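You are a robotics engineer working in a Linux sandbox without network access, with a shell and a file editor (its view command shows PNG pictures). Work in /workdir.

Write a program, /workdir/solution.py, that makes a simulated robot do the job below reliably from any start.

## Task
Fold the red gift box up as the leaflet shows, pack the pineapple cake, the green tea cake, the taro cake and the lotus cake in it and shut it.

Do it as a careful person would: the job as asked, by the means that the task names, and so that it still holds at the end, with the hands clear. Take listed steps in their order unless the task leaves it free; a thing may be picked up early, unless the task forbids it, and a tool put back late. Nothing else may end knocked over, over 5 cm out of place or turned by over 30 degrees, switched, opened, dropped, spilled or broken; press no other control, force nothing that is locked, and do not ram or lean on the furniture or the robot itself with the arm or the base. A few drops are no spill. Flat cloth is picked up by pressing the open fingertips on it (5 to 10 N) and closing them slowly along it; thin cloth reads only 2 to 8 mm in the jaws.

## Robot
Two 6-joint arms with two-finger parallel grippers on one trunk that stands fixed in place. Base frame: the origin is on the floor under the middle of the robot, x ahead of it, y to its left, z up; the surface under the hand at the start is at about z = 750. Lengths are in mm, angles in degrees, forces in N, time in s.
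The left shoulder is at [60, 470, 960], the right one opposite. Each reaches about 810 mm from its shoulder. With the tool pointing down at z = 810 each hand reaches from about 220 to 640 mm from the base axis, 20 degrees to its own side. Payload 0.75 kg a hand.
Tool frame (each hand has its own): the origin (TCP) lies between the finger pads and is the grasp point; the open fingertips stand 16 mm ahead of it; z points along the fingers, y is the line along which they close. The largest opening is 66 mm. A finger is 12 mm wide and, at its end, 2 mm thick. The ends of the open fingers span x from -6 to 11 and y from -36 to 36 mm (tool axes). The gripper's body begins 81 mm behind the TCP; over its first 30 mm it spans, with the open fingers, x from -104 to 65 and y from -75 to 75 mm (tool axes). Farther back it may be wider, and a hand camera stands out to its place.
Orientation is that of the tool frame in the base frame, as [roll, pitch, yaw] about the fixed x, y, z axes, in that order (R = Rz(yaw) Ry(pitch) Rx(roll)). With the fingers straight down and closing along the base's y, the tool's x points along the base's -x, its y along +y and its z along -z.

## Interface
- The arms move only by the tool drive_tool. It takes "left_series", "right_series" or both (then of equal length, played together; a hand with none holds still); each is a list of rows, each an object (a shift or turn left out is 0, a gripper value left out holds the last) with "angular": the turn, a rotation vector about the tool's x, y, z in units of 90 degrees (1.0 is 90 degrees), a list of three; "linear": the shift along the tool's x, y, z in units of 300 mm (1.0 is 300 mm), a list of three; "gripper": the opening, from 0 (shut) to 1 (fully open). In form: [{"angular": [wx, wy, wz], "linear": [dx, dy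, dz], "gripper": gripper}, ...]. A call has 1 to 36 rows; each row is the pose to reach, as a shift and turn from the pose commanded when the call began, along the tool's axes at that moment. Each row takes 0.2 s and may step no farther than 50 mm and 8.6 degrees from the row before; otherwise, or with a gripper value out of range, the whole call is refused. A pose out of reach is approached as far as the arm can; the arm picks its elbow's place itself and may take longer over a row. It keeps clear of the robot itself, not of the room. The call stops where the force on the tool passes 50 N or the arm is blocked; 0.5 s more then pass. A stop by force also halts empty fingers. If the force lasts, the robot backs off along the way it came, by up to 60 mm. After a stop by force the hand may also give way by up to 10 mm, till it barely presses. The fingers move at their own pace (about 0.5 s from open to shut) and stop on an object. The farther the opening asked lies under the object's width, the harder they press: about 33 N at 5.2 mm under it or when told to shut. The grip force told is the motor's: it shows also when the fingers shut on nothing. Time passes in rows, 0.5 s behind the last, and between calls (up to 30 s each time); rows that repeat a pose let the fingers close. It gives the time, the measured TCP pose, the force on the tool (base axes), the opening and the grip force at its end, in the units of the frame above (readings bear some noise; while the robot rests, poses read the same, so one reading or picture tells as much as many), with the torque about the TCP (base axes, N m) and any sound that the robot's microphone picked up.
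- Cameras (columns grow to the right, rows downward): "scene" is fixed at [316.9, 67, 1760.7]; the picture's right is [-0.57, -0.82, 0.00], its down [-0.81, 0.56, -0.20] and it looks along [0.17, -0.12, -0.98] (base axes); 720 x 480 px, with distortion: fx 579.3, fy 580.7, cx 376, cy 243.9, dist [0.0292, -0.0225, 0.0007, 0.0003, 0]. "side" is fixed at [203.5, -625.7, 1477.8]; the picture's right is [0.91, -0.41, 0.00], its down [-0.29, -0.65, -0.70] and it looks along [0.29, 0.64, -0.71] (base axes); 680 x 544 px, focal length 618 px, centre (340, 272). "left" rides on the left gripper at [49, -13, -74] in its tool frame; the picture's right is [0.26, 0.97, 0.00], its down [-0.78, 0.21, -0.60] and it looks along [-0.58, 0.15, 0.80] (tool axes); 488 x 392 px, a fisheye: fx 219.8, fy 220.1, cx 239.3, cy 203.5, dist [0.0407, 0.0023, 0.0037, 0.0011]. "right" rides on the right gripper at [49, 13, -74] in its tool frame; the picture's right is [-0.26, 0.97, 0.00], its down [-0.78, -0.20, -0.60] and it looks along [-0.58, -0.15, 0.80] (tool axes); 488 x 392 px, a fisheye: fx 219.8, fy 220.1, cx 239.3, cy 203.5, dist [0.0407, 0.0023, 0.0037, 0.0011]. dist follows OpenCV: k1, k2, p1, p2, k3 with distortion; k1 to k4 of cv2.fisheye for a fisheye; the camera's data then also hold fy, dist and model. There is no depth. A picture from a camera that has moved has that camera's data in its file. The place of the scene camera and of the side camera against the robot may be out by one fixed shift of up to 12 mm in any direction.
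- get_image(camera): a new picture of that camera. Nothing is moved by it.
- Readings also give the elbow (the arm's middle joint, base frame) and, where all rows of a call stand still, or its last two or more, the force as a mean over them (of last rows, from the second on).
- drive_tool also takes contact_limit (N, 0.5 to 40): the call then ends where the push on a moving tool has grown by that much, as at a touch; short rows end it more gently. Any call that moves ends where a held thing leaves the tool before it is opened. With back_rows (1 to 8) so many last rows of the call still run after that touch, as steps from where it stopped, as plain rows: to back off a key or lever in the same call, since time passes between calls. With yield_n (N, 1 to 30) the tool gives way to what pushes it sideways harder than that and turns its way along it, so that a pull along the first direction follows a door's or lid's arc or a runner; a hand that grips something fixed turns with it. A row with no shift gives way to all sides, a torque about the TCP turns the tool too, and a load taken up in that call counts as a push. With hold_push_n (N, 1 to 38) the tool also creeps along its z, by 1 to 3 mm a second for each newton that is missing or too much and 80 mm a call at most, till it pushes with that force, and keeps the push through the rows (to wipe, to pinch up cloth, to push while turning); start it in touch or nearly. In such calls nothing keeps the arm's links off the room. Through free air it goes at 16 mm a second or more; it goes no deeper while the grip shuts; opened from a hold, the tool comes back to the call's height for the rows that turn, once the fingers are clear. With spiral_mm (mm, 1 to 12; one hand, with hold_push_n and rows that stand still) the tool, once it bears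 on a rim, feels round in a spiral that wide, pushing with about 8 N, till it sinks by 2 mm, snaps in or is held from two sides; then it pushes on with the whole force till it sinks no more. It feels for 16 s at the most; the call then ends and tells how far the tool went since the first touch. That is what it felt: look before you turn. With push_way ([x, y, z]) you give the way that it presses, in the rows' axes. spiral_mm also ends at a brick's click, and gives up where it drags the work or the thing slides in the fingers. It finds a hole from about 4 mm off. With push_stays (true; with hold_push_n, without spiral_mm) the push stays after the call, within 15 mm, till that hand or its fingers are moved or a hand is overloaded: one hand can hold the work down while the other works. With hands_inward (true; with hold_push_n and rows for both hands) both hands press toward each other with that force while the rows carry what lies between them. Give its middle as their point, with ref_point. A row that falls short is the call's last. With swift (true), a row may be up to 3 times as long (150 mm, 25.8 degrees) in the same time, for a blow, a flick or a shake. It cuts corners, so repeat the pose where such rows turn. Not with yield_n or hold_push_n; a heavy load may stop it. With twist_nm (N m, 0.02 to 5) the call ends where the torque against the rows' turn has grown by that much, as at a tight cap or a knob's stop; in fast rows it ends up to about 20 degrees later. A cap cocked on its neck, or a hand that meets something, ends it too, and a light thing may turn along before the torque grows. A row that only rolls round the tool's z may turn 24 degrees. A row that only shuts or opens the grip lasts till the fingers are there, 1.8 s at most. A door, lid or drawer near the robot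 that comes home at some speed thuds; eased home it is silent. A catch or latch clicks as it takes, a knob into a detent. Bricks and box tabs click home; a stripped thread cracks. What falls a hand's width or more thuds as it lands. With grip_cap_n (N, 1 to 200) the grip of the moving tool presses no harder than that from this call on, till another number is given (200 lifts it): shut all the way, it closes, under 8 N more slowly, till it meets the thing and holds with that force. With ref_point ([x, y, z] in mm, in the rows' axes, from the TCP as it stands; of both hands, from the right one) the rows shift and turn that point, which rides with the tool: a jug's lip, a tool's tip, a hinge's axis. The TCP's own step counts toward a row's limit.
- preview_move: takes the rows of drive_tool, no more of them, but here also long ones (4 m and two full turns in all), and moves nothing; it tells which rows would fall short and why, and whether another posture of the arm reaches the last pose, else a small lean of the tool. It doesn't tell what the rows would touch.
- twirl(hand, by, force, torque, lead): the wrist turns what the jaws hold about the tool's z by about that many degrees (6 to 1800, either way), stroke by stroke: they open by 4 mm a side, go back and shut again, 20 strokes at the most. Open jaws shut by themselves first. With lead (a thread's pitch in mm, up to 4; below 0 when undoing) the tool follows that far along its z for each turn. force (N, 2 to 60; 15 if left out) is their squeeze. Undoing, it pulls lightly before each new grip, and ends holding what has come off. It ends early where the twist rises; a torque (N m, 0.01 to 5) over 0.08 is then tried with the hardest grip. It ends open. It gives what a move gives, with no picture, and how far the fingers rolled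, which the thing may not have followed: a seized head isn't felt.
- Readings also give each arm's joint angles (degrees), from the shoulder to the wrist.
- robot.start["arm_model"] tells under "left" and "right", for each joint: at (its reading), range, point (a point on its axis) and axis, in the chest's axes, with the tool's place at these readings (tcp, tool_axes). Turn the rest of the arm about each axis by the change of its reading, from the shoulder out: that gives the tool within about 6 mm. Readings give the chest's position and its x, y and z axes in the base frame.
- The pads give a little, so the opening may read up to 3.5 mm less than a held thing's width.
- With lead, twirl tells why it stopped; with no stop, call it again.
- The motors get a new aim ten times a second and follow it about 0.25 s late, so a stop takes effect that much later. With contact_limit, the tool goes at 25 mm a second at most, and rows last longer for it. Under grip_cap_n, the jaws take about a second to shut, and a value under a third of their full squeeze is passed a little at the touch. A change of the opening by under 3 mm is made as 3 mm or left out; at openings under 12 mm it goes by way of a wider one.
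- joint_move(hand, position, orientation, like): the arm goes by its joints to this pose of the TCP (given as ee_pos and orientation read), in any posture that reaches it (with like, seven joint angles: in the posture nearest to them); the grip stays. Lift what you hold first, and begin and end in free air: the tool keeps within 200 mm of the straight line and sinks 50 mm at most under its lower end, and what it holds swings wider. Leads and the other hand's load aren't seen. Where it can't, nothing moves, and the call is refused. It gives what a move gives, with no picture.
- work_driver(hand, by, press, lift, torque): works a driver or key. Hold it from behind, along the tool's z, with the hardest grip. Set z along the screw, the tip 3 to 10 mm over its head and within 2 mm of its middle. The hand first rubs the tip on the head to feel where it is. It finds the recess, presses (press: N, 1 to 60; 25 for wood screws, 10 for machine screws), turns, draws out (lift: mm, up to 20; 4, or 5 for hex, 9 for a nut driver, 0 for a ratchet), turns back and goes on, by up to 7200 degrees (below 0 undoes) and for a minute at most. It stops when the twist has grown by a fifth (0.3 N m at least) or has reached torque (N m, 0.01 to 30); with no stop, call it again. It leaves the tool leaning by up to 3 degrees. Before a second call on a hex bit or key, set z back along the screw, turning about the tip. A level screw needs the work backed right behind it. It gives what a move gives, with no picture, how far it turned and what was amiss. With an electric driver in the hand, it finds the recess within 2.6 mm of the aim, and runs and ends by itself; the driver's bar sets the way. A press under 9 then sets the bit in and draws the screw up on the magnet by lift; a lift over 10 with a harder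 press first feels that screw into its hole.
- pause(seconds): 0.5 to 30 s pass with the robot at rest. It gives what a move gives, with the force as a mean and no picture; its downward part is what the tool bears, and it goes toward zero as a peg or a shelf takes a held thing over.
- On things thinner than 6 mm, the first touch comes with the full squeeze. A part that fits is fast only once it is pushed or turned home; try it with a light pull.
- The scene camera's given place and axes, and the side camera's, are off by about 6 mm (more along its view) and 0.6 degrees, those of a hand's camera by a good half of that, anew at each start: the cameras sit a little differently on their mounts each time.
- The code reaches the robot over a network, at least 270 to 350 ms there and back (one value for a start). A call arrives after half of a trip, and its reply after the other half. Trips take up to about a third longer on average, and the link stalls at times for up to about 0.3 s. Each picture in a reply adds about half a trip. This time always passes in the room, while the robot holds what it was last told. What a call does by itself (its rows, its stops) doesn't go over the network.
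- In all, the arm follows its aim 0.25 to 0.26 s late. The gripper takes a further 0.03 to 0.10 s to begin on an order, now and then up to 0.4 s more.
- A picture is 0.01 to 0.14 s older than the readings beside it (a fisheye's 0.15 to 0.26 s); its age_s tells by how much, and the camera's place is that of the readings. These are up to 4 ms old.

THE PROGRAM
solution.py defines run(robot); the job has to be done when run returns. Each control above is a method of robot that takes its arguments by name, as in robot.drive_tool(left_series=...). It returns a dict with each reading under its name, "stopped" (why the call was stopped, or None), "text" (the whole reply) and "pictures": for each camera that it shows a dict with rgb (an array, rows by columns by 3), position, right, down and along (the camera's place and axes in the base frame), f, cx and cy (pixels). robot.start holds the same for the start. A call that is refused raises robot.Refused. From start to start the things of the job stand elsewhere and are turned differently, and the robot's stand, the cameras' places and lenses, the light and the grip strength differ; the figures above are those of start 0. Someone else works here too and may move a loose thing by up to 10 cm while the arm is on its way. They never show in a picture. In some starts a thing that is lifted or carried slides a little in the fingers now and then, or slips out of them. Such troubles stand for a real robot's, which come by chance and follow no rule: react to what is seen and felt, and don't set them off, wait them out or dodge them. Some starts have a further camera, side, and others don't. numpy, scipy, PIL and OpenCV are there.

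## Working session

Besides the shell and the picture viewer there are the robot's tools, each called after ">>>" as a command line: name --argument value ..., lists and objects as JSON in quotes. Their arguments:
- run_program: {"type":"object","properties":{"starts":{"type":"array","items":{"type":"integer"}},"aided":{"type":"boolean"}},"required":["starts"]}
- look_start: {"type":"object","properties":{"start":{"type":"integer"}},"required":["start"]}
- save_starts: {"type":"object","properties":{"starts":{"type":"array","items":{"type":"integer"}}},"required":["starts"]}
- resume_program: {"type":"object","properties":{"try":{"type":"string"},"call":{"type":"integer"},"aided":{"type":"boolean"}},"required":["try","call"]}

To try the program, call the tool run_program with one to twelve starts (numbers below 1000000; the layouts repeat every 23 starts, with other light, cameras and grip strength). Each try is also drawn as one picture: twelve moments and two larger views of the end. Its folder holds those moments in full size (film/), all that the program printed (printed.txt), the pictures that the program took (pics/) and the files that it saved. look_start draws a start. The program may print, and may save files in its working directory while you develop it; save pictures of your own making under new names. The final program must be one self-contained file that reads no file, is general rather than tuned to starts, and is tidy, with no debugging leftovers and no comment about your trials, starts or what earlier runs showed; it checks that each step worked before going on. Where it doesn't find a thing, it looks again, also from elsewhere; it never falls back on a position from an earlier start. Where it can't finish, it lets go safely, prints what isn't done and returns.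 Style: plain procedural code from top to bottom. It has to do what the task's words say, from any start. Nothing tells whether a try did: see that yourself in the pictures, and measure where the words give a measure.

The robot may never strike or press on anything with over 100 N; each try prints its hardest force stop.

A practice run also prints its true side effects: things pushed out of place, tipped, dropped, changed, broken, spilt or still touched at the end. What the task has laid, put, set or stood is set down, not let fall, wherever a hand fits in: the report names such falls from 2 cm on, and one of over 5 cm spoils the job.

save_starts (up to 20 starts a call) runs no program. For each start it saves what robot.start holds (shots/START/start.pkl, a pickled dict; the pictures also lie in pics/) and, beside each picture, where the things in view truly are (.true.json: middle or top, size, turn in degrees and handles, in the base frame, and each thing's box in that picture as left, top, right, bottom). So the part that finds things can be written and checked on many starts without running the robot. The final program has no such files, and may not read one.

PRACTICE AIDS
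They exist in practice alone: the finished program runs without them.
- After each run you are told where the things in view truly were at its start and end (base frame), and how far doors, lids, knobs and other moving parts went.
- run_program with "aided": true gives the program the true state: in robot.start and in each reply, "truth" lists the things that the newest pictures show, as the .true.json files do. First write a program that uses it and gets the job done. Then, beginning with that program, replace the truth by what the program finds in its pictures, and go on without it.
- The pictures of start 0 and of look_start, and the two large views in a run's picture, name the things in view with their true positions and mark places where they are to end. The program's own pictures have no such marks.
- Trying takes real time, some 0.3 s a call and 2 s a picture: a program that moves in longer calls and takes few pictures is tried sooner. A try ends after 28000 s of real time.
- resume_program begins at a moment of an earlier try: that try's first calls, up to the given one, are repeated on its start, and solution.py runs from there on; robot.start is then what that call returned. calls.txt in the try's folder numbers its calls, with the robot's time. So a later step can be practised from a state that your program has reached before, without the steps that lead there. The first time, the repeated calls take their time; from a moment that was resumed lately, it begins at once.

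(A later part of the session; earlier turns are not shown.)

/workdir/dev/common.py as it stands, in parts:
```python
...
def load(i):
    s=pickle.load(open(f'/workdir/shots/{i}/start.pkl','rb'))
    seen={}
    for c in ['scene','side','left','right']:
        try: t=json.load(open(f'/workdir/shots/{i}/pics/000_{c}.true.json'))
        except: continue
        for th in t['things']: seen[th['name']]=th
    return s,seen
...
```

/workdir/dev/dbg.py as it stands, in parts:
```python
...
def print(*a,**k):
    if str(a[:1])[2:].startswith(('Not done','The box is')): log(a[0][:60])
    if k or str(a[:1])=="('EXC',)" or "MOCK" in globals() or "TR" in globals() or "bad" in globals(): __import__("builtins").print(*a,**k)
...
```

>>> resume_program --try "146_start1028" --call 395

```text
start 1028: the program ran to its end; ended at 995 s after 70 calls; force stops 0; side effects: cake pineapple broken; cake tea broken; cake taro broken; cake lotus broken; picture: runs/155_start1028/film.png
truly, at the start (base frame, mm): red gift box middle [389.0, 74.0, 755.0], turned -69.0 degrees; pineapple cake middle [522.0, 362.0, 764.0], turned -121.0 degrees; red gift box inside top [393.0, 75.0, 756.0], turned -69.0 degrees; green tea cake middle [572.0, 295.0, 764.0], turned 176.0 degrees; taro cake middle [611.0, -94.0, 764.0], turned 42.0 degrees; lotus cake middle [655.0, -180.0, 764.0], turned 140.0 degrees; red gift box right front ear middle [354.0, -56.0, 755.0], turned to -0.0 degrees (shut 90.0, open 0.0); red gift box right outer wall middle [430.0, -33.0, 755.0], turned to -0.0 degrees (shut 90.0, open 0.0); red gift box right wall top middle [441.0, -61.0, 755.0], turned to 0.0 degrees (shut 90.0, open 0.0); red gift box right inner wall middle [452.0, -89.0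, 755.0], turned to 0.0 degrees (shut 90.0, open 0.0); red gift box front wall middle [314.0, 45.0, 755.0], turned to 0.0 degrees (shut 90.0, open 0.0); red gift box left inner wall middle [326.0, 236.0, 755.0], turned to 0.0 degrees (shut 90.0, open 0.0); red gift box left wall top middle [337.0, 209.0, 755.0], turned to 0.0 degrees (shut 90.0, open 0.0); red gift box left outer wall middle [347.0, 181.0, 755.0], turned to -0.0 degrees (shut 90.0, open 0.0); red gift box left back ear middle [424.0, 203.0, 755.0], turned to 0.0 degrees (shut 90.0, open 0.0); red gift box left front ear middle [276.0, 146.0, 755.0], turned to -0.0 degrees (shut 90.0, open 0.0)
truly, at the end (base frame, mm): red gift box middle [400.0, 4.0, 755.0], turned 90.0 degrees; pineapple cake middle [522.0, 363.0, 764.0], turned -121.0 degrees; red gift box inside top [396.0, 4.0, 756.0], turned 90.0 degrees; green tea cake middle [340.0, 400.0, 764.0], turned 176.0 degrees; taro cake middle [395.0, -338.0, 764.0], turned 73.0 degrees; lotus cake middle [654.0, -179.0, 764.0], turned 140.0 degrees; red gift box left wall top middle [400.0, -82.0, 808.0], turned to 93.4 degrees (shut 90.0, open 0.0); red gift box left outer wall middle [400.0, -85.0, 782.0], turned to 89.5 degrees (shut 90.0, open 0.0); red gift box left inner wall middle [400.0, -78.0, 782.0], turned to 85.8 degrees (shut 90.0, open 0.0); red gift box front wall middle [454.0, 4.0, 781.0], turned to 89.4 degrees (shut 90.0, open 0.0); red gift box left lid wing middle [306.0, -93.0, 844.0], turned to 0.0 degrees (shut 90.0, open 0.0); red gift box back wall middle [346.0, 3.0, 782.0], turned to 89.3 degrees (shut 90.0, open 0.0); leaflet middle [823.0, 109.0, 886.0], turned -82.0 degrees; red gift box right wall top middle [400.0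, 89.0, 808.0], turned to 93.0 degrees (shut 90.0, open 0.0); red gift box right inner wall middle [400.0, 85.0, 782.0], turned to 86.2 degrees (shut 90.0, open 0.0); red gift box right outer wall middle [400.0, 92.0, 782.0], turned to 89.5 degrees (shut 90.0, open 0.0)
truly, parts that move: red gift box right front ear turns from 90 (shut) to 0 (open) degrees: -0 at the start, -0 to -0 on the way, -0 at the end; red gift box right outer wall turns from 90 (shut) to 0 (open) degrees: -0 at the start, -0 to 89.5 on the way, 89.5 at the end; red gift box right wall top turns from 90 (shut) to 0 (open) degrees: 0 at the start, 0 to 93 on the way, 93 at the end; red gift box right inner wall turns from 90 (shut) to 0 (open) degrees: 0 at the start, 0 to 86.2 on the way, 86.2 at the end; red gift box front wall turns from 90 (shut) to 0 (open) degrees: 0 at the start, 0 to 89.4 on the way, 89.4 at the end; red gift box left inner wall turns from 90 (shut) to 0 (open) degrees: 0 at the start, 0 to 85.8 on the way, 85.8 at the end; red gift box left wall top turns from 90 (shut) to 0 (open) degrees: 0 at the start, 0 to 93.4 on the way, 93.4 at the end; red gift box left outer wall turns from 90 (shut) to 0 (open) degrees: -0 at the start, -0 to 89.5 on the way, 89.5 at the end
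```

```bash
cd /workdir/runs; d=$(ls -d *_start1028 | tail -1); echo $d; grep -v "^   !" $d/log.txt
```

```text
155_start1028
146_start1028/395
  near pineapple [518.8 367.4]
pineapple 1.0 200 [62, 62, 59, 59, 56, 56, 56, 53, 53, 53] 3.6s 3 51.8/3 52.9/1 52.9/0C
  near green tea [337.8 401.6]
green tea 1.0 200 [61, 61, 58, 58, 55, 55, 55, 52, 53.4, 53.4, 53.4] 3.3s 2 52.8/2 53.1/0C
  near taro [ 398.  -336.5]
taro 1.0 200 [60, 60, 57, 57, 54, 54, 54, 51, 52.4, 52.4, 52.4] 3.6s 2 51.9/3 52.4/0C
  near lotus [ 657.6 -173.2]
lotus 1.0 200 [61, 61, 58, 58, 55, 55, 55, 52, 52, 52] 3.5s 2 51.3/4S 52.4/0CS
CHECKPOINT end call 434
```

```bash
cd /workdir/dev; python3 - <<'E'
import pickle
for k in (20,21):
    print(pickle.load(open('/workdir/runs/146_start1028/pk%d.pkl'%k,'rb'))[1].get('pineapple cake'))
E
cat ../runs/155_start1028/printed.txt | head
```

```text
{'name': 'pineapple cake', 'centre': [522.0, 362.0, 764.0], 'size': [54.0, 33.0, 22.0], 'yaw': -121.0, 'tilt': 0, 'foot_top_z': [753.0, 775.0]}
{'name': 'pineapple cake', 'centre': [525.0, 362.0, 799.0], 'size': [54.0, 33.0, 22.0], 'yaw': -122.0, 'tilt': 0, 'foot_top_z': [788.0, 811.0]}
```

```bash
cd /workdir/dev && wc -l k.py b.py m.py c.py v.py t.py s.py p.py l.py z.py dbg.py && cat v.py && cat l.py
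```

```text
  119 k.py
  123 b.py
  213 m.py
  136 c.py
  110 v.py
  181 t.py
  400 s.py
  230 p.py
  119 l.py
  196 z.py
  111 dbg.py
 1938 total


def votes(pic):
    """+1 where the picture shows red card, -1 where it shows the table, 0 elsewhere; at half size."""
    if "votes" not in pic:
        red, even = redness(pic)
        pic["votes"] = np.where(red > 0.22, 1, np.where(even[..., 1] > 0.5, -1, 0)).astype(np.float32)[::2, ::2]
    return pic["votes"]


OUTLINES = {name: np.vstack([np.linspace(a, b, 1 + int(np.linalg.norm(np.subtract(b, a)) / 30), endpoint=False)
                             for a, b in zip(panel[4], panel[4][1:] + panel[4][:1])]) for name, panel in PANELS.items()}


def overlap(pics, box, folds):
    """How well the model covers the red in the pictures, and no table."""
    frames = panel_frames(folds)
    points = np.vstack([apply(box @ frames[name], np.c_[P, np.full(len(P), CARD / 2)]) for name, P in OUTLINES.items()])
    cuts = np.cumsum([len(P) for P in OUTLINES.values()])[:-1]
    score = 0.0
    for pic in pics:
        mask = np.zeros(votes(pic).shape, np.uint8)
        for part in np.split(np.round(project(pic, apply(inv(pic["pose"]), points)) * 4).astype(np.int32), cuts):
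            cv2.fillPoly(mask, [part], 1, shift=3)
        score += votes(pic)[mask > 0].sum() / max((votes(pic) > 0).sum(), 1000)
    return score / len(pics)


def fit_edges(pics, box, folds, names):
    """Refine the box's place and the named folds on the card's outline."""
    folds = dict(folds)
    spread = np.r_[10, 10, 0.1, [8.0] * len(names)]
    for reach in (8, 5, 3):
        marks = []
        for pic in pics:
            panel, P, pixels, normals, _ = silhouette(pic, inv(pic["pose"]) @ box, folds)
            gap = find_edges(pic, pixels, normals, reach) if len(P) else np.zeros(0)
            seen = np.isfinite(gap)
            index = [list(PANELS).index(name) for name in panel[seen]]
            marks.append((pic, index, np.c_[P[seen], np.ones(seen.sum())], normals[seen], (pixels + normals * gap[:, None])[seen]))

        def misses(x):
            x = x * spread
            frames = np.array(list(panel_frames({**folds, **{n: folds[n] + d for n, d in zip(names, x[3:])}}).values()))
            return np.concatenate([np.sum((project(pic, np.einsum("nij,nj->ni", (inv(pic["pose"]) @ box @ level(x[0], x[1], 0, x[2]) @ frames)[index], P))
                                           - goal) * normals, 1) for pic, index, P, normals, goal in marks])

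        x = np.zeros(len(spread))
        first = misses(x)
        J = np.array([misses(step) - first for step in 1e-3 * np.eye(len(x))]).T / 1e-3
        for _ in range(6):
            weight = 1 / (1 + (4 * (first + J @ x) / reach) ** 2)
            firmness = 0.25 * J.T @ (J * weight[:, None]) + np.eye(len(x))
            x = -np.linalg.solve(firmness, 0.25 * J.T @ (weight * first))
        x = x * spread
        box = box @ level(x[0], x[1], 0, x[2])
        folds.update({n: folds[n] + d for n, d in zip(names, x[3:])})
    return box, folds


RANGES = {"front": (0, 108), "back": (0, 108), "lid": (-84, 96), "tuck": (-48, 108), "outer": (0, 96), "top": (0, 96),
          "inner": (0, 96), "fear": (-60, 108), "bear": (-60, 108), "wing": (-24, 108)}


def climb(pics, box, folds, step):
    """Shift and turn the model by steps for as long as it fits the better for it."""
    for _ in range(12):
        tries = [box] + [box @ level(x, y, 0, w / 150) for x, y, w in step * np.vstack([np.eye(3), -np.eye(3)])]
        best = np.argmax([overlap(pics, T, folds) for T in tries])
        if best == 0:
            break
        box = tries[best]
    return box


def fit_box(pics, box, groups):
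    """Bring the model into line with the pictures; each group names folds that are searched for together."""
    def search(names, ranges):
        old = [folds[name] for name in names]
        best = max(itertools.product(*ranges),
                   key=lambda new: overlap(pics, box, {**folds, **dict(zip(names, new))}) - 2e-5 * np.abs(np.subtract(new, old)).sum())
        folds.update(zip(names, best))

    folds = dict(STATE["folds"])
    for step in (12, 6, 3):
        for names in map(str.split, groups):
            if step > 3:
                search(names, [np.arange(*RANGES[name.strip("+-")], 6.0 * len(names)) for name in names])
            else:
                search(names[-1:], [np.arange(*RANGES[names[-1].strip("+-")], 4.0)])
            if step < 12:
                search(names, [folds[name] + np.arange(-6, 7, 3) for name in names])
        box = climb(pics, box, folds, step)
    box, folds = fit_edges(pics, box, folds, sorted(STATE["loose"]))
    return overlap(pics, box, folds), box, folds


def update_box(pics, groups):
    """Fit the box where it should be; if it fits poorly there, search for it all round."""
    STATE["loose"].update(*map(str.split, groups))
    fit = fit_box(pics, STATE["box"], groups)
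    if fit[0] < 0.78:
        folds = STATE["folds"]
        starts = [climb(pics, climb(pics, STATE["box"] @ turn(2, yaw), folds, 48), folds, 24) for yaw in np.radians(range(0, 360, 30))]
        starts.sort(key=lambda T: -overlap(pics, T, folds))
        elsewhere = max((fit_box(pics, T, groups) for T in starts[:3]), key=FIRST)
        if elsewhere[0] > fit[0] + 0.02:
            fit = elsewhere
    STATE["box"], STATE["folds"] = fit[1:]
    return fit[0]


# ---------------------------------------------------------------- the lid

def lid_frame(panel, **folds):
    return STATE["box"] @ panel_frames({**STATE["folds"], **folds})[panel]


def astride(hand, frame, u, v, slant, off=0.0):
    """The fingertips on either side of a panel's plane, coming from the hand's own side."""
    s, a = SIDE[hand], np.radians(slant)
    return frame @ pose(axes([-s * np.cos(a), -np.sin(a), 0], [0, 45 - slant, 0]), [s * u, v, CARD / 2 + off])


def fold_wing(hand, name):
    """Lead a wing of the upright lid round its crease with one finger, while the other passes behind the lid."""
    def at(angle, radius=32):
        a = np.radians(angle)
        x, off = radius * np.cos(a) + 3.5 * np.sin(a), radius * np.sin(a) - 2 * np.cos(a)
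        grip = 42 if angle < 100 else off + np.interp(angle, [120, 150], [8, 2])
        return astride(hand, lid_frame("lid"), 77 + x, 170, 25, off - grip / 2), grip

    start, end = min(STATE["folds"][name], 70) - 28, 157
    go(hand, shift(0, 0, 40) @ at(start, 70)[0], 42)
    move(hand, at(start, 70)[0], at(start)[0])
    settle(hand, 2)
    angles = np.r_[np.linspace(start, end, 22), end, end, np.linspace(end, 88, 8)]
    send({hand: [(command_for(hand, at(a)[0], 3 * lid_frame(name, **{name: a})[:3, 2]), at(a)[1]) for a in angles]})
    move(hand, ARM[hand]["aim"] @ shift(0, 0, -70))
    STATE["folds"][name] = 90


def work_wing(hand, name):
    """One hand stands the lid upright and holds it across its flat tuck flap; the other folds its wing."""
    holder, rest = other(hand), STATE["folds"]["lid"]
    arc = [astride(holder, lid_frame("lid", lid=a), 5, 193, 78) for a in np.linspace(rest, 0, 6)]
    go(holder, arc[0] @ shift(0, 0, -110), 50)
    move(holder, arc[0])
    move(holder, grip=0)
    move(holder, *arc, speed=70, force=-10 * UP)
    STATE["folds"]["lid"] = 0
    fold_wing(hand, name)
    STATE["folds"]["lid"] = max(rest, -28)
    move(holder, astride(holder, lid_frame("lid"), 5, 193, 78), speed=70, force=-3 * UP)
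    move(holder, grip=50)
    move(holder, ARM[holder]["aim"] @ shift(0, 0, -110))


def hold_tray():
    wall = touching("right", [-85, 0, 57], 38)
    go("right", shift(0, -10, 25) @ wall, 0)
    settle("right")
    move("right", wall, speed=30)
    move("right", force=-17 * UP)


def work_tuck():
    """Take the tuck flap by its faces and turn it round its crease."""
    lid, tuck = STATE["folds"]["lid"], STATE["folds"]["tuck"]
    arc = [astride("left", lid_frame("tuck", lid=a, tuck=b), 0, 221, 68) for a, b in
           np.vstack([np.linspace((lid, tuck), (-48, 108), 10), np.linspace((-48, 108), (-30, 55), 5)])]
    hold_tray()
    go("left", arc[0] @ shift(0, 0, -90), 50)
    move("left", arc[0])
    settle("left", 2)
    move("left", grip=0)
    move("left", *arc, speed=70)
    move("left", grip=40)
    move("left", arc[-1] @ shift(0, 0, -70))
    let_go("right")
    STATE["folds"].update(lid=-30, tuck=55)


def lead_tuck():
    """Draw the lid down with one fingertip on its tuck flap and then the other on its top, and lead the flap in behind the front wall.

    The fingertips work close to the hand that holds the tray, so that the tray doesn't turn."""
    def at(lid, tuck, lean, off=0):
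        R = turn(1, np.radians(lean))[:3, :3] @ axes([0, -0.58, -1], [0, -1, 0])
        p, across = apply(lid_frame("tuck", lid=lid, tuck=tuck), [-45, 242, -off]), -R[:, 1] * np.sign(R[0, 1])
        top = lid_frame("lid", lid=max(lid, 56))
        grip = min(66, (top[:3, 3] - p) @ top[:3, 2] / (across @ top[:3, 2])) if lid > 56 else 66
        return pose(R, p + grip / 2 * across + 3 * UP), grip

    lid, tuck = STATE["folds"]["lid"], STATE["folds"]["tuck"]
    first = at(lid, tuck, 0, 14)[0]
    go("left", shift(0, 0, 70) @ first, 66)
    move("left", first)
    settle("left")
    keys = np.array([(lid, tuck, 0, 0, 0), (min(lid + 35, 54), max(tuck, 62), 0, 0, 0), (56, 85, 6, 3, 1), (59, 109, 14, 4, 2),
                     (59, 109, 14, 4, 2), (70, 106, 16, 4, 2), (75, 103, 14, 0, 4)])
    rows = {hand: [] for hand in HANDS}
    for A, B in zip(keys, keys[1:]):
        for lid, tuck, lean, push, press in np.linspace(A, B, 4 + int(np.abs(B - A).max() / 4))[1:]:
            T, grip = at(lid, tuck, lean)
            rows["left"].append((command_for("left", T, push * lid_frame("tuck", lid=lid, tuck=tuck)[:3, 2] - press * UP), grip))
            rows["right"].append((command_for("right", ARM["right"]["aim"], 0.7 * push * AHEAD - 17 * UP), 0))
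    send(rows)


def work_lid():
    """One hand holds the tray while the other tucks the lid in; then the first presses the lid down."""
    hold_tray()
    if STATE["folds"]["lid"] < 68:
        lead_tuck()
    press_lid()


def press_lid():
    shut = touching("right", [-64, -10, 56], 38)
    move("right")
    move("right", shift(0, -26, 38) @ shut, shift(0, 0, 34) @ shut, shift(0, 0, 23) @ shut, speed=50)
    move("left", ARM["left"]["aim"] @ shift(0, 0, -90), speed=40)
    for z, highest in ((12, 23), (6, 17), (0, 6)):
        move("right", shift(0, 0, z) @ shut, speed=25, force=(z - 12) * UP)
        if (tip_pose("right") - shut)[2, 3] > highest:
            raise Trouble("the lid doesn't go down")
    let_go("right")
    STATE["folds"].update(lid=90, tuck=90)
```

```bash
cd /workdir/dev && cat s.py
```

```text
# ---------------------------------------------------------------- folding

def other(hand):
    return HANDS[hand == "left"]


def go(hand, T, grip=None):
    """Swing the hand through the air to a pose."""
    send({hand: swing(hand, joints_for(hand, T), grip)})


def touching(hand, point, tilt, box=None):
    """The fingertips at a point in the box's frame, with the hand leaning to its own side."""
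    T = leaning(hand, apply(STATE["box"] if box is None else box, point), tilt)
    if T is None:
        raise Trouble("the box is out of reach")
    return T


def hold(hand, u, v, tilt=25):
    """Press the card onto the table with the shut fingertips."""
    T = touching(hand, [u, v, CARD + 1.5], tilt)
    go(hand, shift(0, 0, 80) @ T, 0)
    send({hand: route(hand, [shift(0, 0, 10) @ T]) + route(hand, [T], 25) + route(hand, [T], force=-23 * UP)})


def let_go(hand, height=80):
    send({hand: route(hand, [ARM[hand]["aim"]]) + route(hand, [shift(0, 0, height) @ ARM[hand]["aim"]])})


def step_back(hand):
    if ARM[hand]["aim"][2, 3] < STATE["box"][2, 3] + 80:
        let_go(hand)
    send({hand: swing(hand, HOME, 66)})


def crease(name, along=0.0):
    """Frame on the table under a crease of the flat blank, with x toward the flap's free edge."""
    _, axis, sense, at, _ = PANELS[name]
    return STATE["box"] @ (level(at, along, 0, np.pi * (sense > 0)) if axis else level(along, at, 0, sense * np.pi / 2))


def beside(frame, x, z, tilt, grip=0):
    """The hand, leaning away from a crease by tilt, with the inner edge of its lower fingertip at x, z."""
    T = frame @ shift(x, 0, z) @ turn(1, np.radians(tilt)) @ shift(-grip / 2, 0, 0)
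    return T @ pose(axes(-UP, [0, -np.sign(frame[0, 1]), 0]), np.zeros(3))


def pry(hand, frame, length, angle):
    """Lift a flap that lies flat: a fingertip presses on its cut edge and carries that round the crease.

    The other hand, which holds the box down, leans against that push."""
    def play(stops):
        send({hand: [(command_for(hand, beside(frame, x, z, 9, 66), force), 66) for x, z, force in stops],
              holder: [(command_for(holder, ARM[holder]["aim"], -0.75 * (force @ out) * out - 24 * UP), 0) for _, _, force in stops]})

    out, push, holder = frame[:3, 0], 9 + 200 / length, other(hand)
    go(hand, beside(frame, length + 3, 60, 9, 66), 66)
    move(hand, beside(frame, length + 3, 8, 9, 66))
    settle(hand)
    move(hand, beside(frame, length + 3, -1.5, 9, 66), speed=20, force=-3 * UP)
    for depth in (0, 0.7, 1.4, 2):
        play(3 * [(length - depth, depth - 1.5, -push * out - 2 * UP)])
        if (tip_pose(hand) - beside(frame, length, 0, 9, 66))[:3, 3] @ out < 1:
            break
    stops = [(length - x, z, -push * out - press * UP) for x, z, press in np.linspace((depth, depth - 1.5, 2), (2, 3, 0), 8)]
    for a in np.radians(angle) * np.array([0.07, 0.13, 0.22, 0.33, 0.46, 0.6, 0.74, 0.88, 1, 1]):
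        c, s, radius = np.cos(a), np.sin(a), length - np.interp(a, [0, 0.2, 0.5, 1.1], [2, 3.5, 3.5, 1])
        stops.append((radius * c, radius * s, -(push - 1) * (c * out + s * UP) + min(200, 1000 * a) / length * (c * UP - s * out)))
    play(stops + [((length + gap) * c, (length + gap) * s, 0 * UP) for gap in (7, 15)])
    let_go(hand, 40)


def push_over(frame, length, angle):
    """Where the shut fingertips keep a flap at an angle: under its edge at first, then on its face."""
    tilt = np.interp(angle, [30, 80], [45, 30])
    a, t = np.radians(angle), np.radians(tilt)
    under = np.clip((100 - tilt - angle) / 30, 0, 1)
    x, z = np.array([np.cos(a), np.sin(a)]) * (length - 10 * (1 - under)) + 3 * np.array([np.sin(a), -0.6 * np.cos(a)])
    return beside(frame, x - 14 * under * np.sin(t) + 3 * under, max(2.5, z + CARD / 2 - 14 * under * np.cos(t)), tilt)


def scoop(hand, frame, length, start, end):
    """Get the fingertips under a flap that is off the table, push it up and over to an angle, and ease it back."""
    out, rows = frame[:3, 0], []
    T = shift(*(22 * out)) @ push_over(frame, length, start - 3)
    go(hand, shift(0, 0, 60) @ T, 0)
    move(hand, T)
    settle(hand, 2)
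    for a in np.linspace(start, end, 22):
        push = np.interp(a, [30, 140, 170], [160, 220, 480]) / length * (np.cos(np.radians(a)) * UP - np.sin(np.radians(a)) * out)
        rows.append((command_for(hand, push_over(frame, length, a), push - np.interp(a, [30, 70], [200, 0]) / length * out), 0))
    send({hand: 2 * rows[:1] + rows + rows[-1:]})
    move(hand, *[push_over(frame, length, a) for a in np.linspace(end, 0.4 * end, 8)])
    move(hand, ARM[hand]["aim"] @ shift(0, 0, -60))


def pinching(name, point, way, **folds):
    """The fingertips on either face of a panel at a point of it, having come from its edge along way."""
    T = STATE["box"] @ panel_frames({**STATE["folds"], **folds})[name] @ shift(*point, CARD / 2)
    z = T[:3, :2] @ way
    x = np.cross(T[:3, 2], z)
    return pose(axes(z, -x * np.sign(x[0])), T[:3, 3])


def press_back_wall(hand, s):
    """Work the back wall up and right over, with the lid as its lever."""
    def at(back, slope):
        return pinching("lid", (0, 183), (0, -1), back=back, lid=slope - back)

    back = STATE["folds"]["back"]
    slope = back + STATE["folds"]["lid"]
    T = at(back, max(slope, 38))
    outside, inside = (pose(T[:3, :3], pinching("lid", (0, v), (0, -1))[:3, 3]) for v in (285, 245))
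    hold(other(hand), 40 * s, -14, 15)
    go(hand, shift(0, 0, 60) @ outside, 66)
    move(hand, outside, inside, T)
    move(hand, grip=0)
    path = [(back, max(slope, 38))] + [step for step in ((45, 55), (70, 55), (120, 48), (170, 62)) if back < step[0]]
    rows = []
    for a in np.linspace(back, 172, 23):
        push = np.interp(a, [0, 60, 140, 170], [2, 7, 8, 13]) * (np.cos(np.radians(a)) * UP - np.sin(np.radians(a)) * STATE["box"][:3, 1])
        rows.append((command_for(hand, at(a, np.interp(a, *zip(*path))), push), 0))
    send({hand: rows + rows[-1:]})
    move(hand, *[at(a, np.interp(a, [90, 170], [40, 62])) for a in np.linspace(172, 90, 8)])
    move(hand, grip=66)
    move(hand, ARM[hand]["aim"] @ shift(0, 0, -110))
    let_go(other(hand))


def lift_front_wall(hand, s):
    """Press the raised lid down, which tips the rest of the light blank up; take the front wall there, and crease it."""
    presser, folds = other(hand), STATE["folds"]
    lids = [panel_frames({name: share * angle for name, angle in folds.items()})["lid"] for share in np.linspace(1.3, 0.15, 6)]
    path = [touching(presser, apply(lid, [0, 180, CARD]), 15) for lid in lids]
    arc = [pinching("front", (28 * s, -84), (0, 1), front=a) for a in np.linspace(35, 85, 6)]
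    T = pose(arc[0][:3, :3], apply(STATE["box"], [28 * s, -76, 2.4 * (folds["back"] + folds["lid"])]))
    send({presser: swing(presser, joints_for(presser, shift(0, 0, 30) @ path[0]), 0), hand: swing(hand, joints_for(hand, T @ shift(0, 0, -80)), 66)})
    move(presser, *path, speed=40)
    move(hand, T)
    move(hand, grip=0)
    move(presser, *path[::-1], shift(0, 0, 60) @ path[0])
    move(hand, *arc, speed=60, force=-4 * UP)
    move(hand, *arc[::-1])
    release(hand)


def raise_lid(hand):
    """Crease the lid so that it stays off the table."""
    hold(other(hand), 0, 75)
    if STATE["folds"]["lid"] < 4:
        pry(hand, crease("lid"), 151, 70)
    else:
        scoop(hand, crease("lid"), 151, STATE["folds"]["lid"], 75)
    let_go(other(hand))


def press_front_wall(hand, s):
    hold(other(hand), 28 * s, 22, 40)
    scoop(hand, crease("front", 28 * s), 53, STATE["folds"]["front"], 165)
    let_go(other(hand))


def turn_box(goal):
    """Take the box by its front wall, drawing that upright, and slide it round on the table to a pose."""
    start = STATE["box"] @ shift(0, -34 * np.cos(np.radians(STATE["folds"]["front"])), 0)
    angle = untwist(inv(start) @ goal)[5]
    path = [shift(*(t * (goal - start)[:3, 3])) @ start @ turn(2, t * angle) for t in np.linspace(0, 1, 13)]
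    choices = []
    for hand, u, slant, flip in itertools.product(HANDS, (0, -30, 30), (0, -0.25, 0.25, -0.5, 0.5), (1, -1)):
        grasp = pose(axes([slant, 0.035, -1], [flip, 0, 0]), [u, -54.7, 21.5])
        if all(reachable(hand, T @ grasp @ shift(0, 0, z)) for T in path for z in (3, -70)):
            wrist = max(abs(joints_for(hand, T @ grasp)[5]) for T in path)
            choices.append((abs(u) / 60 + abs(slant) + wrist, hand, grasp))
    if not choices:
        raise Trouble("the box can't be turned from here")
    hand, grasp = min(choices, key=FIRST)[1:]
    go(hand, start @ grasp @ shift(0, 0, -70), 36)
    move(hand, start @ grasp)
    move(hand, grip=0)
    slide_box(hand, grasp, path)
    release(hand)


def fold_ear(hand, name):
    """Sweep an ear of a standing wall inward with the fingertips, far enough that it stays square."""
    s, end = -PANELS[name][2], 1 if name[0] == "b" else -1
    toward = -STATE["box"][0, :3]

    def at(angle, radius=38):
        F = panel_frames({**STATE["folds"], name: angle})[name]
        p = apply(F, [s * (85 + radius), end * 69, -np.interp(angle, [0, 90], [8, 4])])
        lean = [-s * np.interp(angle, [30, 130], [0.8, 0.5]), end * np.interp(angle, [70, 150], [0, 0.35]), -1]
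        return tool([p[0], p[1], 14], lean, toward), STATE["box"][:3, :3] @ F[:3, 2]

    start = STATE["folds"][name] - 25
    go(hand, at(start, 65)[0] @ shift(0, 0, -90), 0)
    move(hand, at(start, 65)[0], at(start)[0])
    rows = []
    for angle in np.linspace(start, 152, 24):
        T, push = at(angle)
        rows.append((command_for(hand, T, 2 * push), 0))
    send({hand: rows})
    move(hand, at(140)[0], at(120)[0], at(100)[0], shift(0, 0, 70) @ at(90)[0])
    STATE["folds"][name] = 88


def rolling(hand, n, keys):
    """Commands that lead the inner fingertip over the inner wall. Keys: fold angles, place on it, tilt, opening and forces."""
    s = -PANELS["outer" + n][2]
    frame = crease("outer" + n, 20)
    rows = []
    for A, B in zip(keys, keys[1:]):
        for outer, top, inner, radius, off, tilt, grip, push, drag in np.linspace(A, B, 7)[1:]:
            F = panel_frames({**FLAT, "outer" + n: outer, "top" + n: top, "inner" + n: inner})["inner" + n]
            x, _, z = apply(inv(frame) @ STATE["box"] @ F, [s * (148 + radius), 0, -off])
            rows.append((command_for(hand, beside(frame, x, z, tilt, -grip), (STATE["box"] @ F)[:3, :3] @ [s * drag, 0, push]), grip))
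    return rows


def raise_side(hand, n):
    """Get the shut fingertips well under a side's lifted end, and push the side up against the ears."""
    frame = crease("outer" + n, 20)
    go(hand, beside(frame, 125, 80, 45), 0)
    move(hand, beside(frame, 125, 18, 45))
    keys = 2 * [[STATE["folds"][name + n] for name in ("outer", "top", "inner")] + [45, 6, 45, 0, 0, 0]]
    keys += [[8, 6, 44, 26, 2, 45, 0, 2, 0], [45, 10, 46, 24, 2, 35, 0, 2, 0], [92, 12, 55, 28, 2, 20, 0, 2, 0],
             [92, 15, 70, 32, 2, 20, 0, 2, 0], [40, 8, 30, 32, 8, 35, 0, 0, 0]]
    send({hand: rolling(hand, n, keys)})
    move(hand, ARM[hand]["aim"] @ shift(0, 0, -50))


def lift_side(hand, n):
    """Take a side whose inner wall stands steeply by that wall, and draw it up against the ears."""
    def at(*angles):
        return pinching("inner" + n, (176 * SIDE[hand], 20), (-SIDE[hand], 0), **dict(zip(names, angles)))

    names = [name + n for name in ("outer", "top", "inner")]
    outer, top, inner = (STATE["folds"][name] for name in names)
    start = np.array([outer, top, max(inner, 46 - outer - top)])
    go(hand, shift(0, 0, 40) @ at(*start) @ shift(0, 0, -50), 50)
    move(hand, at(*start) @ shift(0, 0, -40), at(*start))
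    move(hand, grip=0)
    move(hand, *[at(*angles) for angles in np.linspace(start, (92, 0, 0), 10)], speed=60, force=2 * UP)
    move(hand, at(70, 0, 15), at(46, 0, 28), speed=60)
    release(hand, 50)


def roll_side(hand, n, held=True):
    """One finger rolls a side's inner wall over the ears while the other scoops its outer wall upright; then they squeeze."""
    outer = STATE["folds"]["outer" + n]
    go(hand, beside(crease("outer" + n, 20), 135, 80, 45), 44)
    rows = rolling(hand, n, [
        [outer, 0, 90 - outer, 45, 65, 45, 44, 0, 0], [outer, 0, 90 - outer, 20, 35, 45, 44, 0, 0],
        [outer, 0, 90 - outer, 20, 2, 45, 44, 0, 0], [75, 5, 55, 12, 2, 52, 52, 2, 0], [88, 12, 62, 22, 2, 52, 50, 2, 1],
        [90, 15, 80, 32, 2, 30, 42, 2, 1], [90, 20, 110, 40, 1, 10, 40, 2, 0], [90, 40, 120, 40, 0, 5, 24, 2, 2],
        [90, 55, 120, 40, 0, 0, 12, 0, 2]])
    send({hand: rows[:11]})
    if not held:
        hold_ears(other(hand), "+-"[n == "+"])
    send({hand: rows[11:]})
    move(hand, grip=0)
    if not 7 < STATE["reply"][hand + "_grip_width"] < 24:
        raise Trouble("the side wall isn't in the fingers")
    STATE["folds"].update({name + n: 90 for name in ("outer", "top", "inner", "fear", "bear")})


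def tip_side(hand, n, grasp, angle, press, **options):
    """Tip the jaws that squeeze a side wall: inward they draw its inner wall down, outward they lift it."""
    corner, a = crease("outer" + n) @ shift(0, 0, 54), np.radians(angle)
    T = corner @ turn(1, -a) @ shift(-22 * np.sin(a), 0, 0) @ inv(corner) @ STATE["box"] @ grasp
    move(hand, T if reachable(hand, T) else ARM[hand]["aim"], speed=25, force=-press * UP, **options)


def way_round(hand, grasp, press):
    """Poses by which the hand can slide the box round till the other hand reaches a pose on it."""
    start, side, path = STATE["box"], SIDE[hand], []
    for angle in np.radians(range(0, 170, 8)):
        T = shift(min(1, angle) * (max(365, STATE["bench"][0, 3] - 30) - start[0, 3]), 0, 0) @ start @ turn(2, -side * angle)
        aside = next((y for y in range(0, 200, 5) if reachable(hand, shift(3, side * (y - 3), 3) @ T @ grasp)), 200)
        path.append(shift(0, side * aside, 0) @ T)
        if reachable(other(hand), shift(12, 12 * side, -6) @ path[-1] @ press):
            return path
    raise Trouble("the side wall can't be turned to the other hand")


def slide_box(hand, grasp, path):
    move(hand, *[shift(0, 0, 1) @ T @ grasp for T in path], speed=90)
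    settle(hand, 2)
    STATE["box"] = path[-1]


def press_fold(hand, n, grasp):
    """Turn the squeezed side wall toward the other arm, which lays its fingers on the wall's top and presses it home."""
    press = pose(axes([-0.79 * SIDE[hand], 0.43, -0.43], -UP), [82 * SIDE[hand], -37, 67]) @ shift(0, 0, 10)
    presser, path = other(hand), way_round(hand, grasp, press)
    slide_box(hand, grasp, path)
    tip_side(hand, n, grasp, 13, 6)
    T = STATE["box"] @ press
    aside = shift(0, 60 * SIDE[presser], 10) @ T @ shift(0, 0, -25)
    go(presser, aside, 0)
    move(presser, shift(0, 0, 10) @ T)
    settle(presser)
    for push, squeeze, angle, pull in ((15, 14, 13, 6), (28, 10, 13, 6), (36, 200, 13, 22), (38, 200, 20, 22), (38, 6, 10, 6), (40, 200, 20, 24)):
        if not STATE["heard"]:
            move(presser, T, speed=25, force=-push * UP)
            tip_side(hand, n, grasp, angle, pull, grip_cap_n=squeeze)
    if STATE["heard"]:
        move(hand, grip=28)
        move(presser, force=-30 * UP)
    move(presser, T)
    move(presser, shift(0, 0, 10) @ T, aside)
    send({presser: swing(presser, HOME, 66)})
    tip_side(hand, n, grasp, 0, 0)
    move(hand, grip=0, grip_cap_n=16)
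    slide_box(hand, grasp, path[::-1])


def latch_side(hand, n):
    """Rock the squeezed side wall till its tabs stand over their slots and click in; where that fails, press them in."""
    grasp = inv(STATE["box"]) @ ARM[hand]["aim"]
    grasp[::2, 3] = 85 * SIDE[hand], (tip_pose(hand) - STATE["box"])[2, 3]
    for angle, press in ((8, 10), (-3, 0), (8, 14), (14, 15), (19, 16), (23, 16)):
        if not STATE["heard"]:
            tip_side(hand, n, grasp, angle, press)
    if STATE["heard"]:
        move(hand, grip=40)
    tip_side(hand, n, grasp, 0, 0)
    if not STATE["heard"]:
        step_back(other(hand))
        press_fold(hand, n, grasp)
    if not STATE["heard"]:
        hold(other(hand), -38 * SIDE[hand], -18, 20)
    release(hand, 60)
    step_back(other(hand))


def press_tops():
    """Lay the fingers across the tops of both side walls and press them home."""
    poses = {hand: tool([80 * s, 0, 63], [-0.87 * s, 0, -0.5], -UP) @ shift(0, 0, 14) for hand, s in SIDE.items()}
    send({hand: swing(hand, joints_for(hand, shift(0, 0, 30) @ T), 0) for hand, T in poses.items()})
    send({hand: route(hand, [T], 30) + route(hand, [T], force=-15 * UP) + 3 * route(hand, [T], force=-31 * UP)[-1:] for hand, T in poses.items()})
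    send({hand: route(hand, [T]) + route(hand, [shift(0, 0, 40) @ T]) for hand, T in poses.items()})


def bring(goal):
    """Take the finished tray between the fingertips of both hands, and slide it to a pose."""
    def rows(hand, box, u, z, push):
        return route(hand, [touching(hand, [u * SIDE[hand], 0, z], 40, box)], 60, force=-push * SIDE[hand] * box[:3, 0])

    start = STATE["box"]
    send({hand: swing(hand, joints_for(hand, touching(hand, [125 * SIDE[hand], 0, 60], 40)), 0) for hand in HANDS})
    for stop in ((start, 100, 25, 0), (start, 90, 25, 0), (start, 90, 25, 7), (blend(start, goal, 0.5), 90, 25, 7), (goal, 90, 25, 7),
                 (goal, 92, 25, 0), (goal, 125, 45, 0)):
        send({hand: rows(hand, *stop) for hand in HANDS})
    STATE["box"] = goal


def hold_ears(hand, n):
    """Press a fingertip on the slope of each ear, which draws the ears' walls upright and holds the box."""
    def at(share):
        goal = {"front": 97, "back": 95, "fear" + n: 93, "bear" + n: 93}
        frames = panel_frames({name: now + share * (goal.get(name, now) - now) for name, now in STATE["folds"].items()})
        a, b = (apply(frames[ear + n], [122 * SIDE[hand], v, CARD / 2]) for ear, v in (("fear", -96), ("bear", 96)))
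        T = tool((a + b) / 2, np.cross(b - a, [1, 0, -0.18 * SIDE[hand]]), np.cross(UP, b - a) * SIDE[hand])
        return T, min(np.linalg.norm(b - a) - 4, 66)

    STATE["folds"].update({ear + n: min(STATE["folds"][ear + n] - 2, 82) for ear in ("fear", "bear")})
    T, grip = at(0)
    go(hand, shift(0, 0, 50) @ T, grip)
    move(hand, shift(0, 0, 6) @ T)
    settle(hand)
    move(hand, T, speed=20, force=-8 * UP)
    push = -2.5 * SIDE[hand] * STATE["box"][:3, 0] - 14 * UP
    send({hand: [(command_for(hand, T, push), grip) for T, grip in map(at, np.r_[np.linspace(0, 1, 9), 1, 1])]})
    STATE["folds"].update(front=87, back=87)


def square_walls(hand, n):
    """One hand holds its side upright, which steadies the box and guides the ears there, while the other takes hold of the far ears."""
    def at(outer):
        return pinching("outer" + n, (131 * SIDE[hand], 0), (-SIDE[hand], 0), **{"outer" + n: outer})

    tips = at(STATE["folds"]["outer" + n])[:3, 3]
    edge = pinching("inner" + n, (199 * SIDE[hand], 0), (-SIDE[hand], 0))[:3, 3]
    T = pose(axes(tips - edge, -AHEAD), tips)
    go(hand, T @ shift(0, 0, -100), 50)
    move(hand, T)
    move(hand, grip=0)
    move(hand, at(70), at(80), at(90), speed=50, force=-5 * UP)
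    hold_ears(other(hand), "+-"[n == "+"])
    move(hand, grip=44)
    move(hand, at(75) @ shift(0, 0, -20), T @ shift(0, 0, -85))


def release(hand, grip=30):
    move(hand, grip=grip)
    move(hand, ARM[hand]["aim"] @ shift(0, 0, -65), grip_cap_n=200)
```

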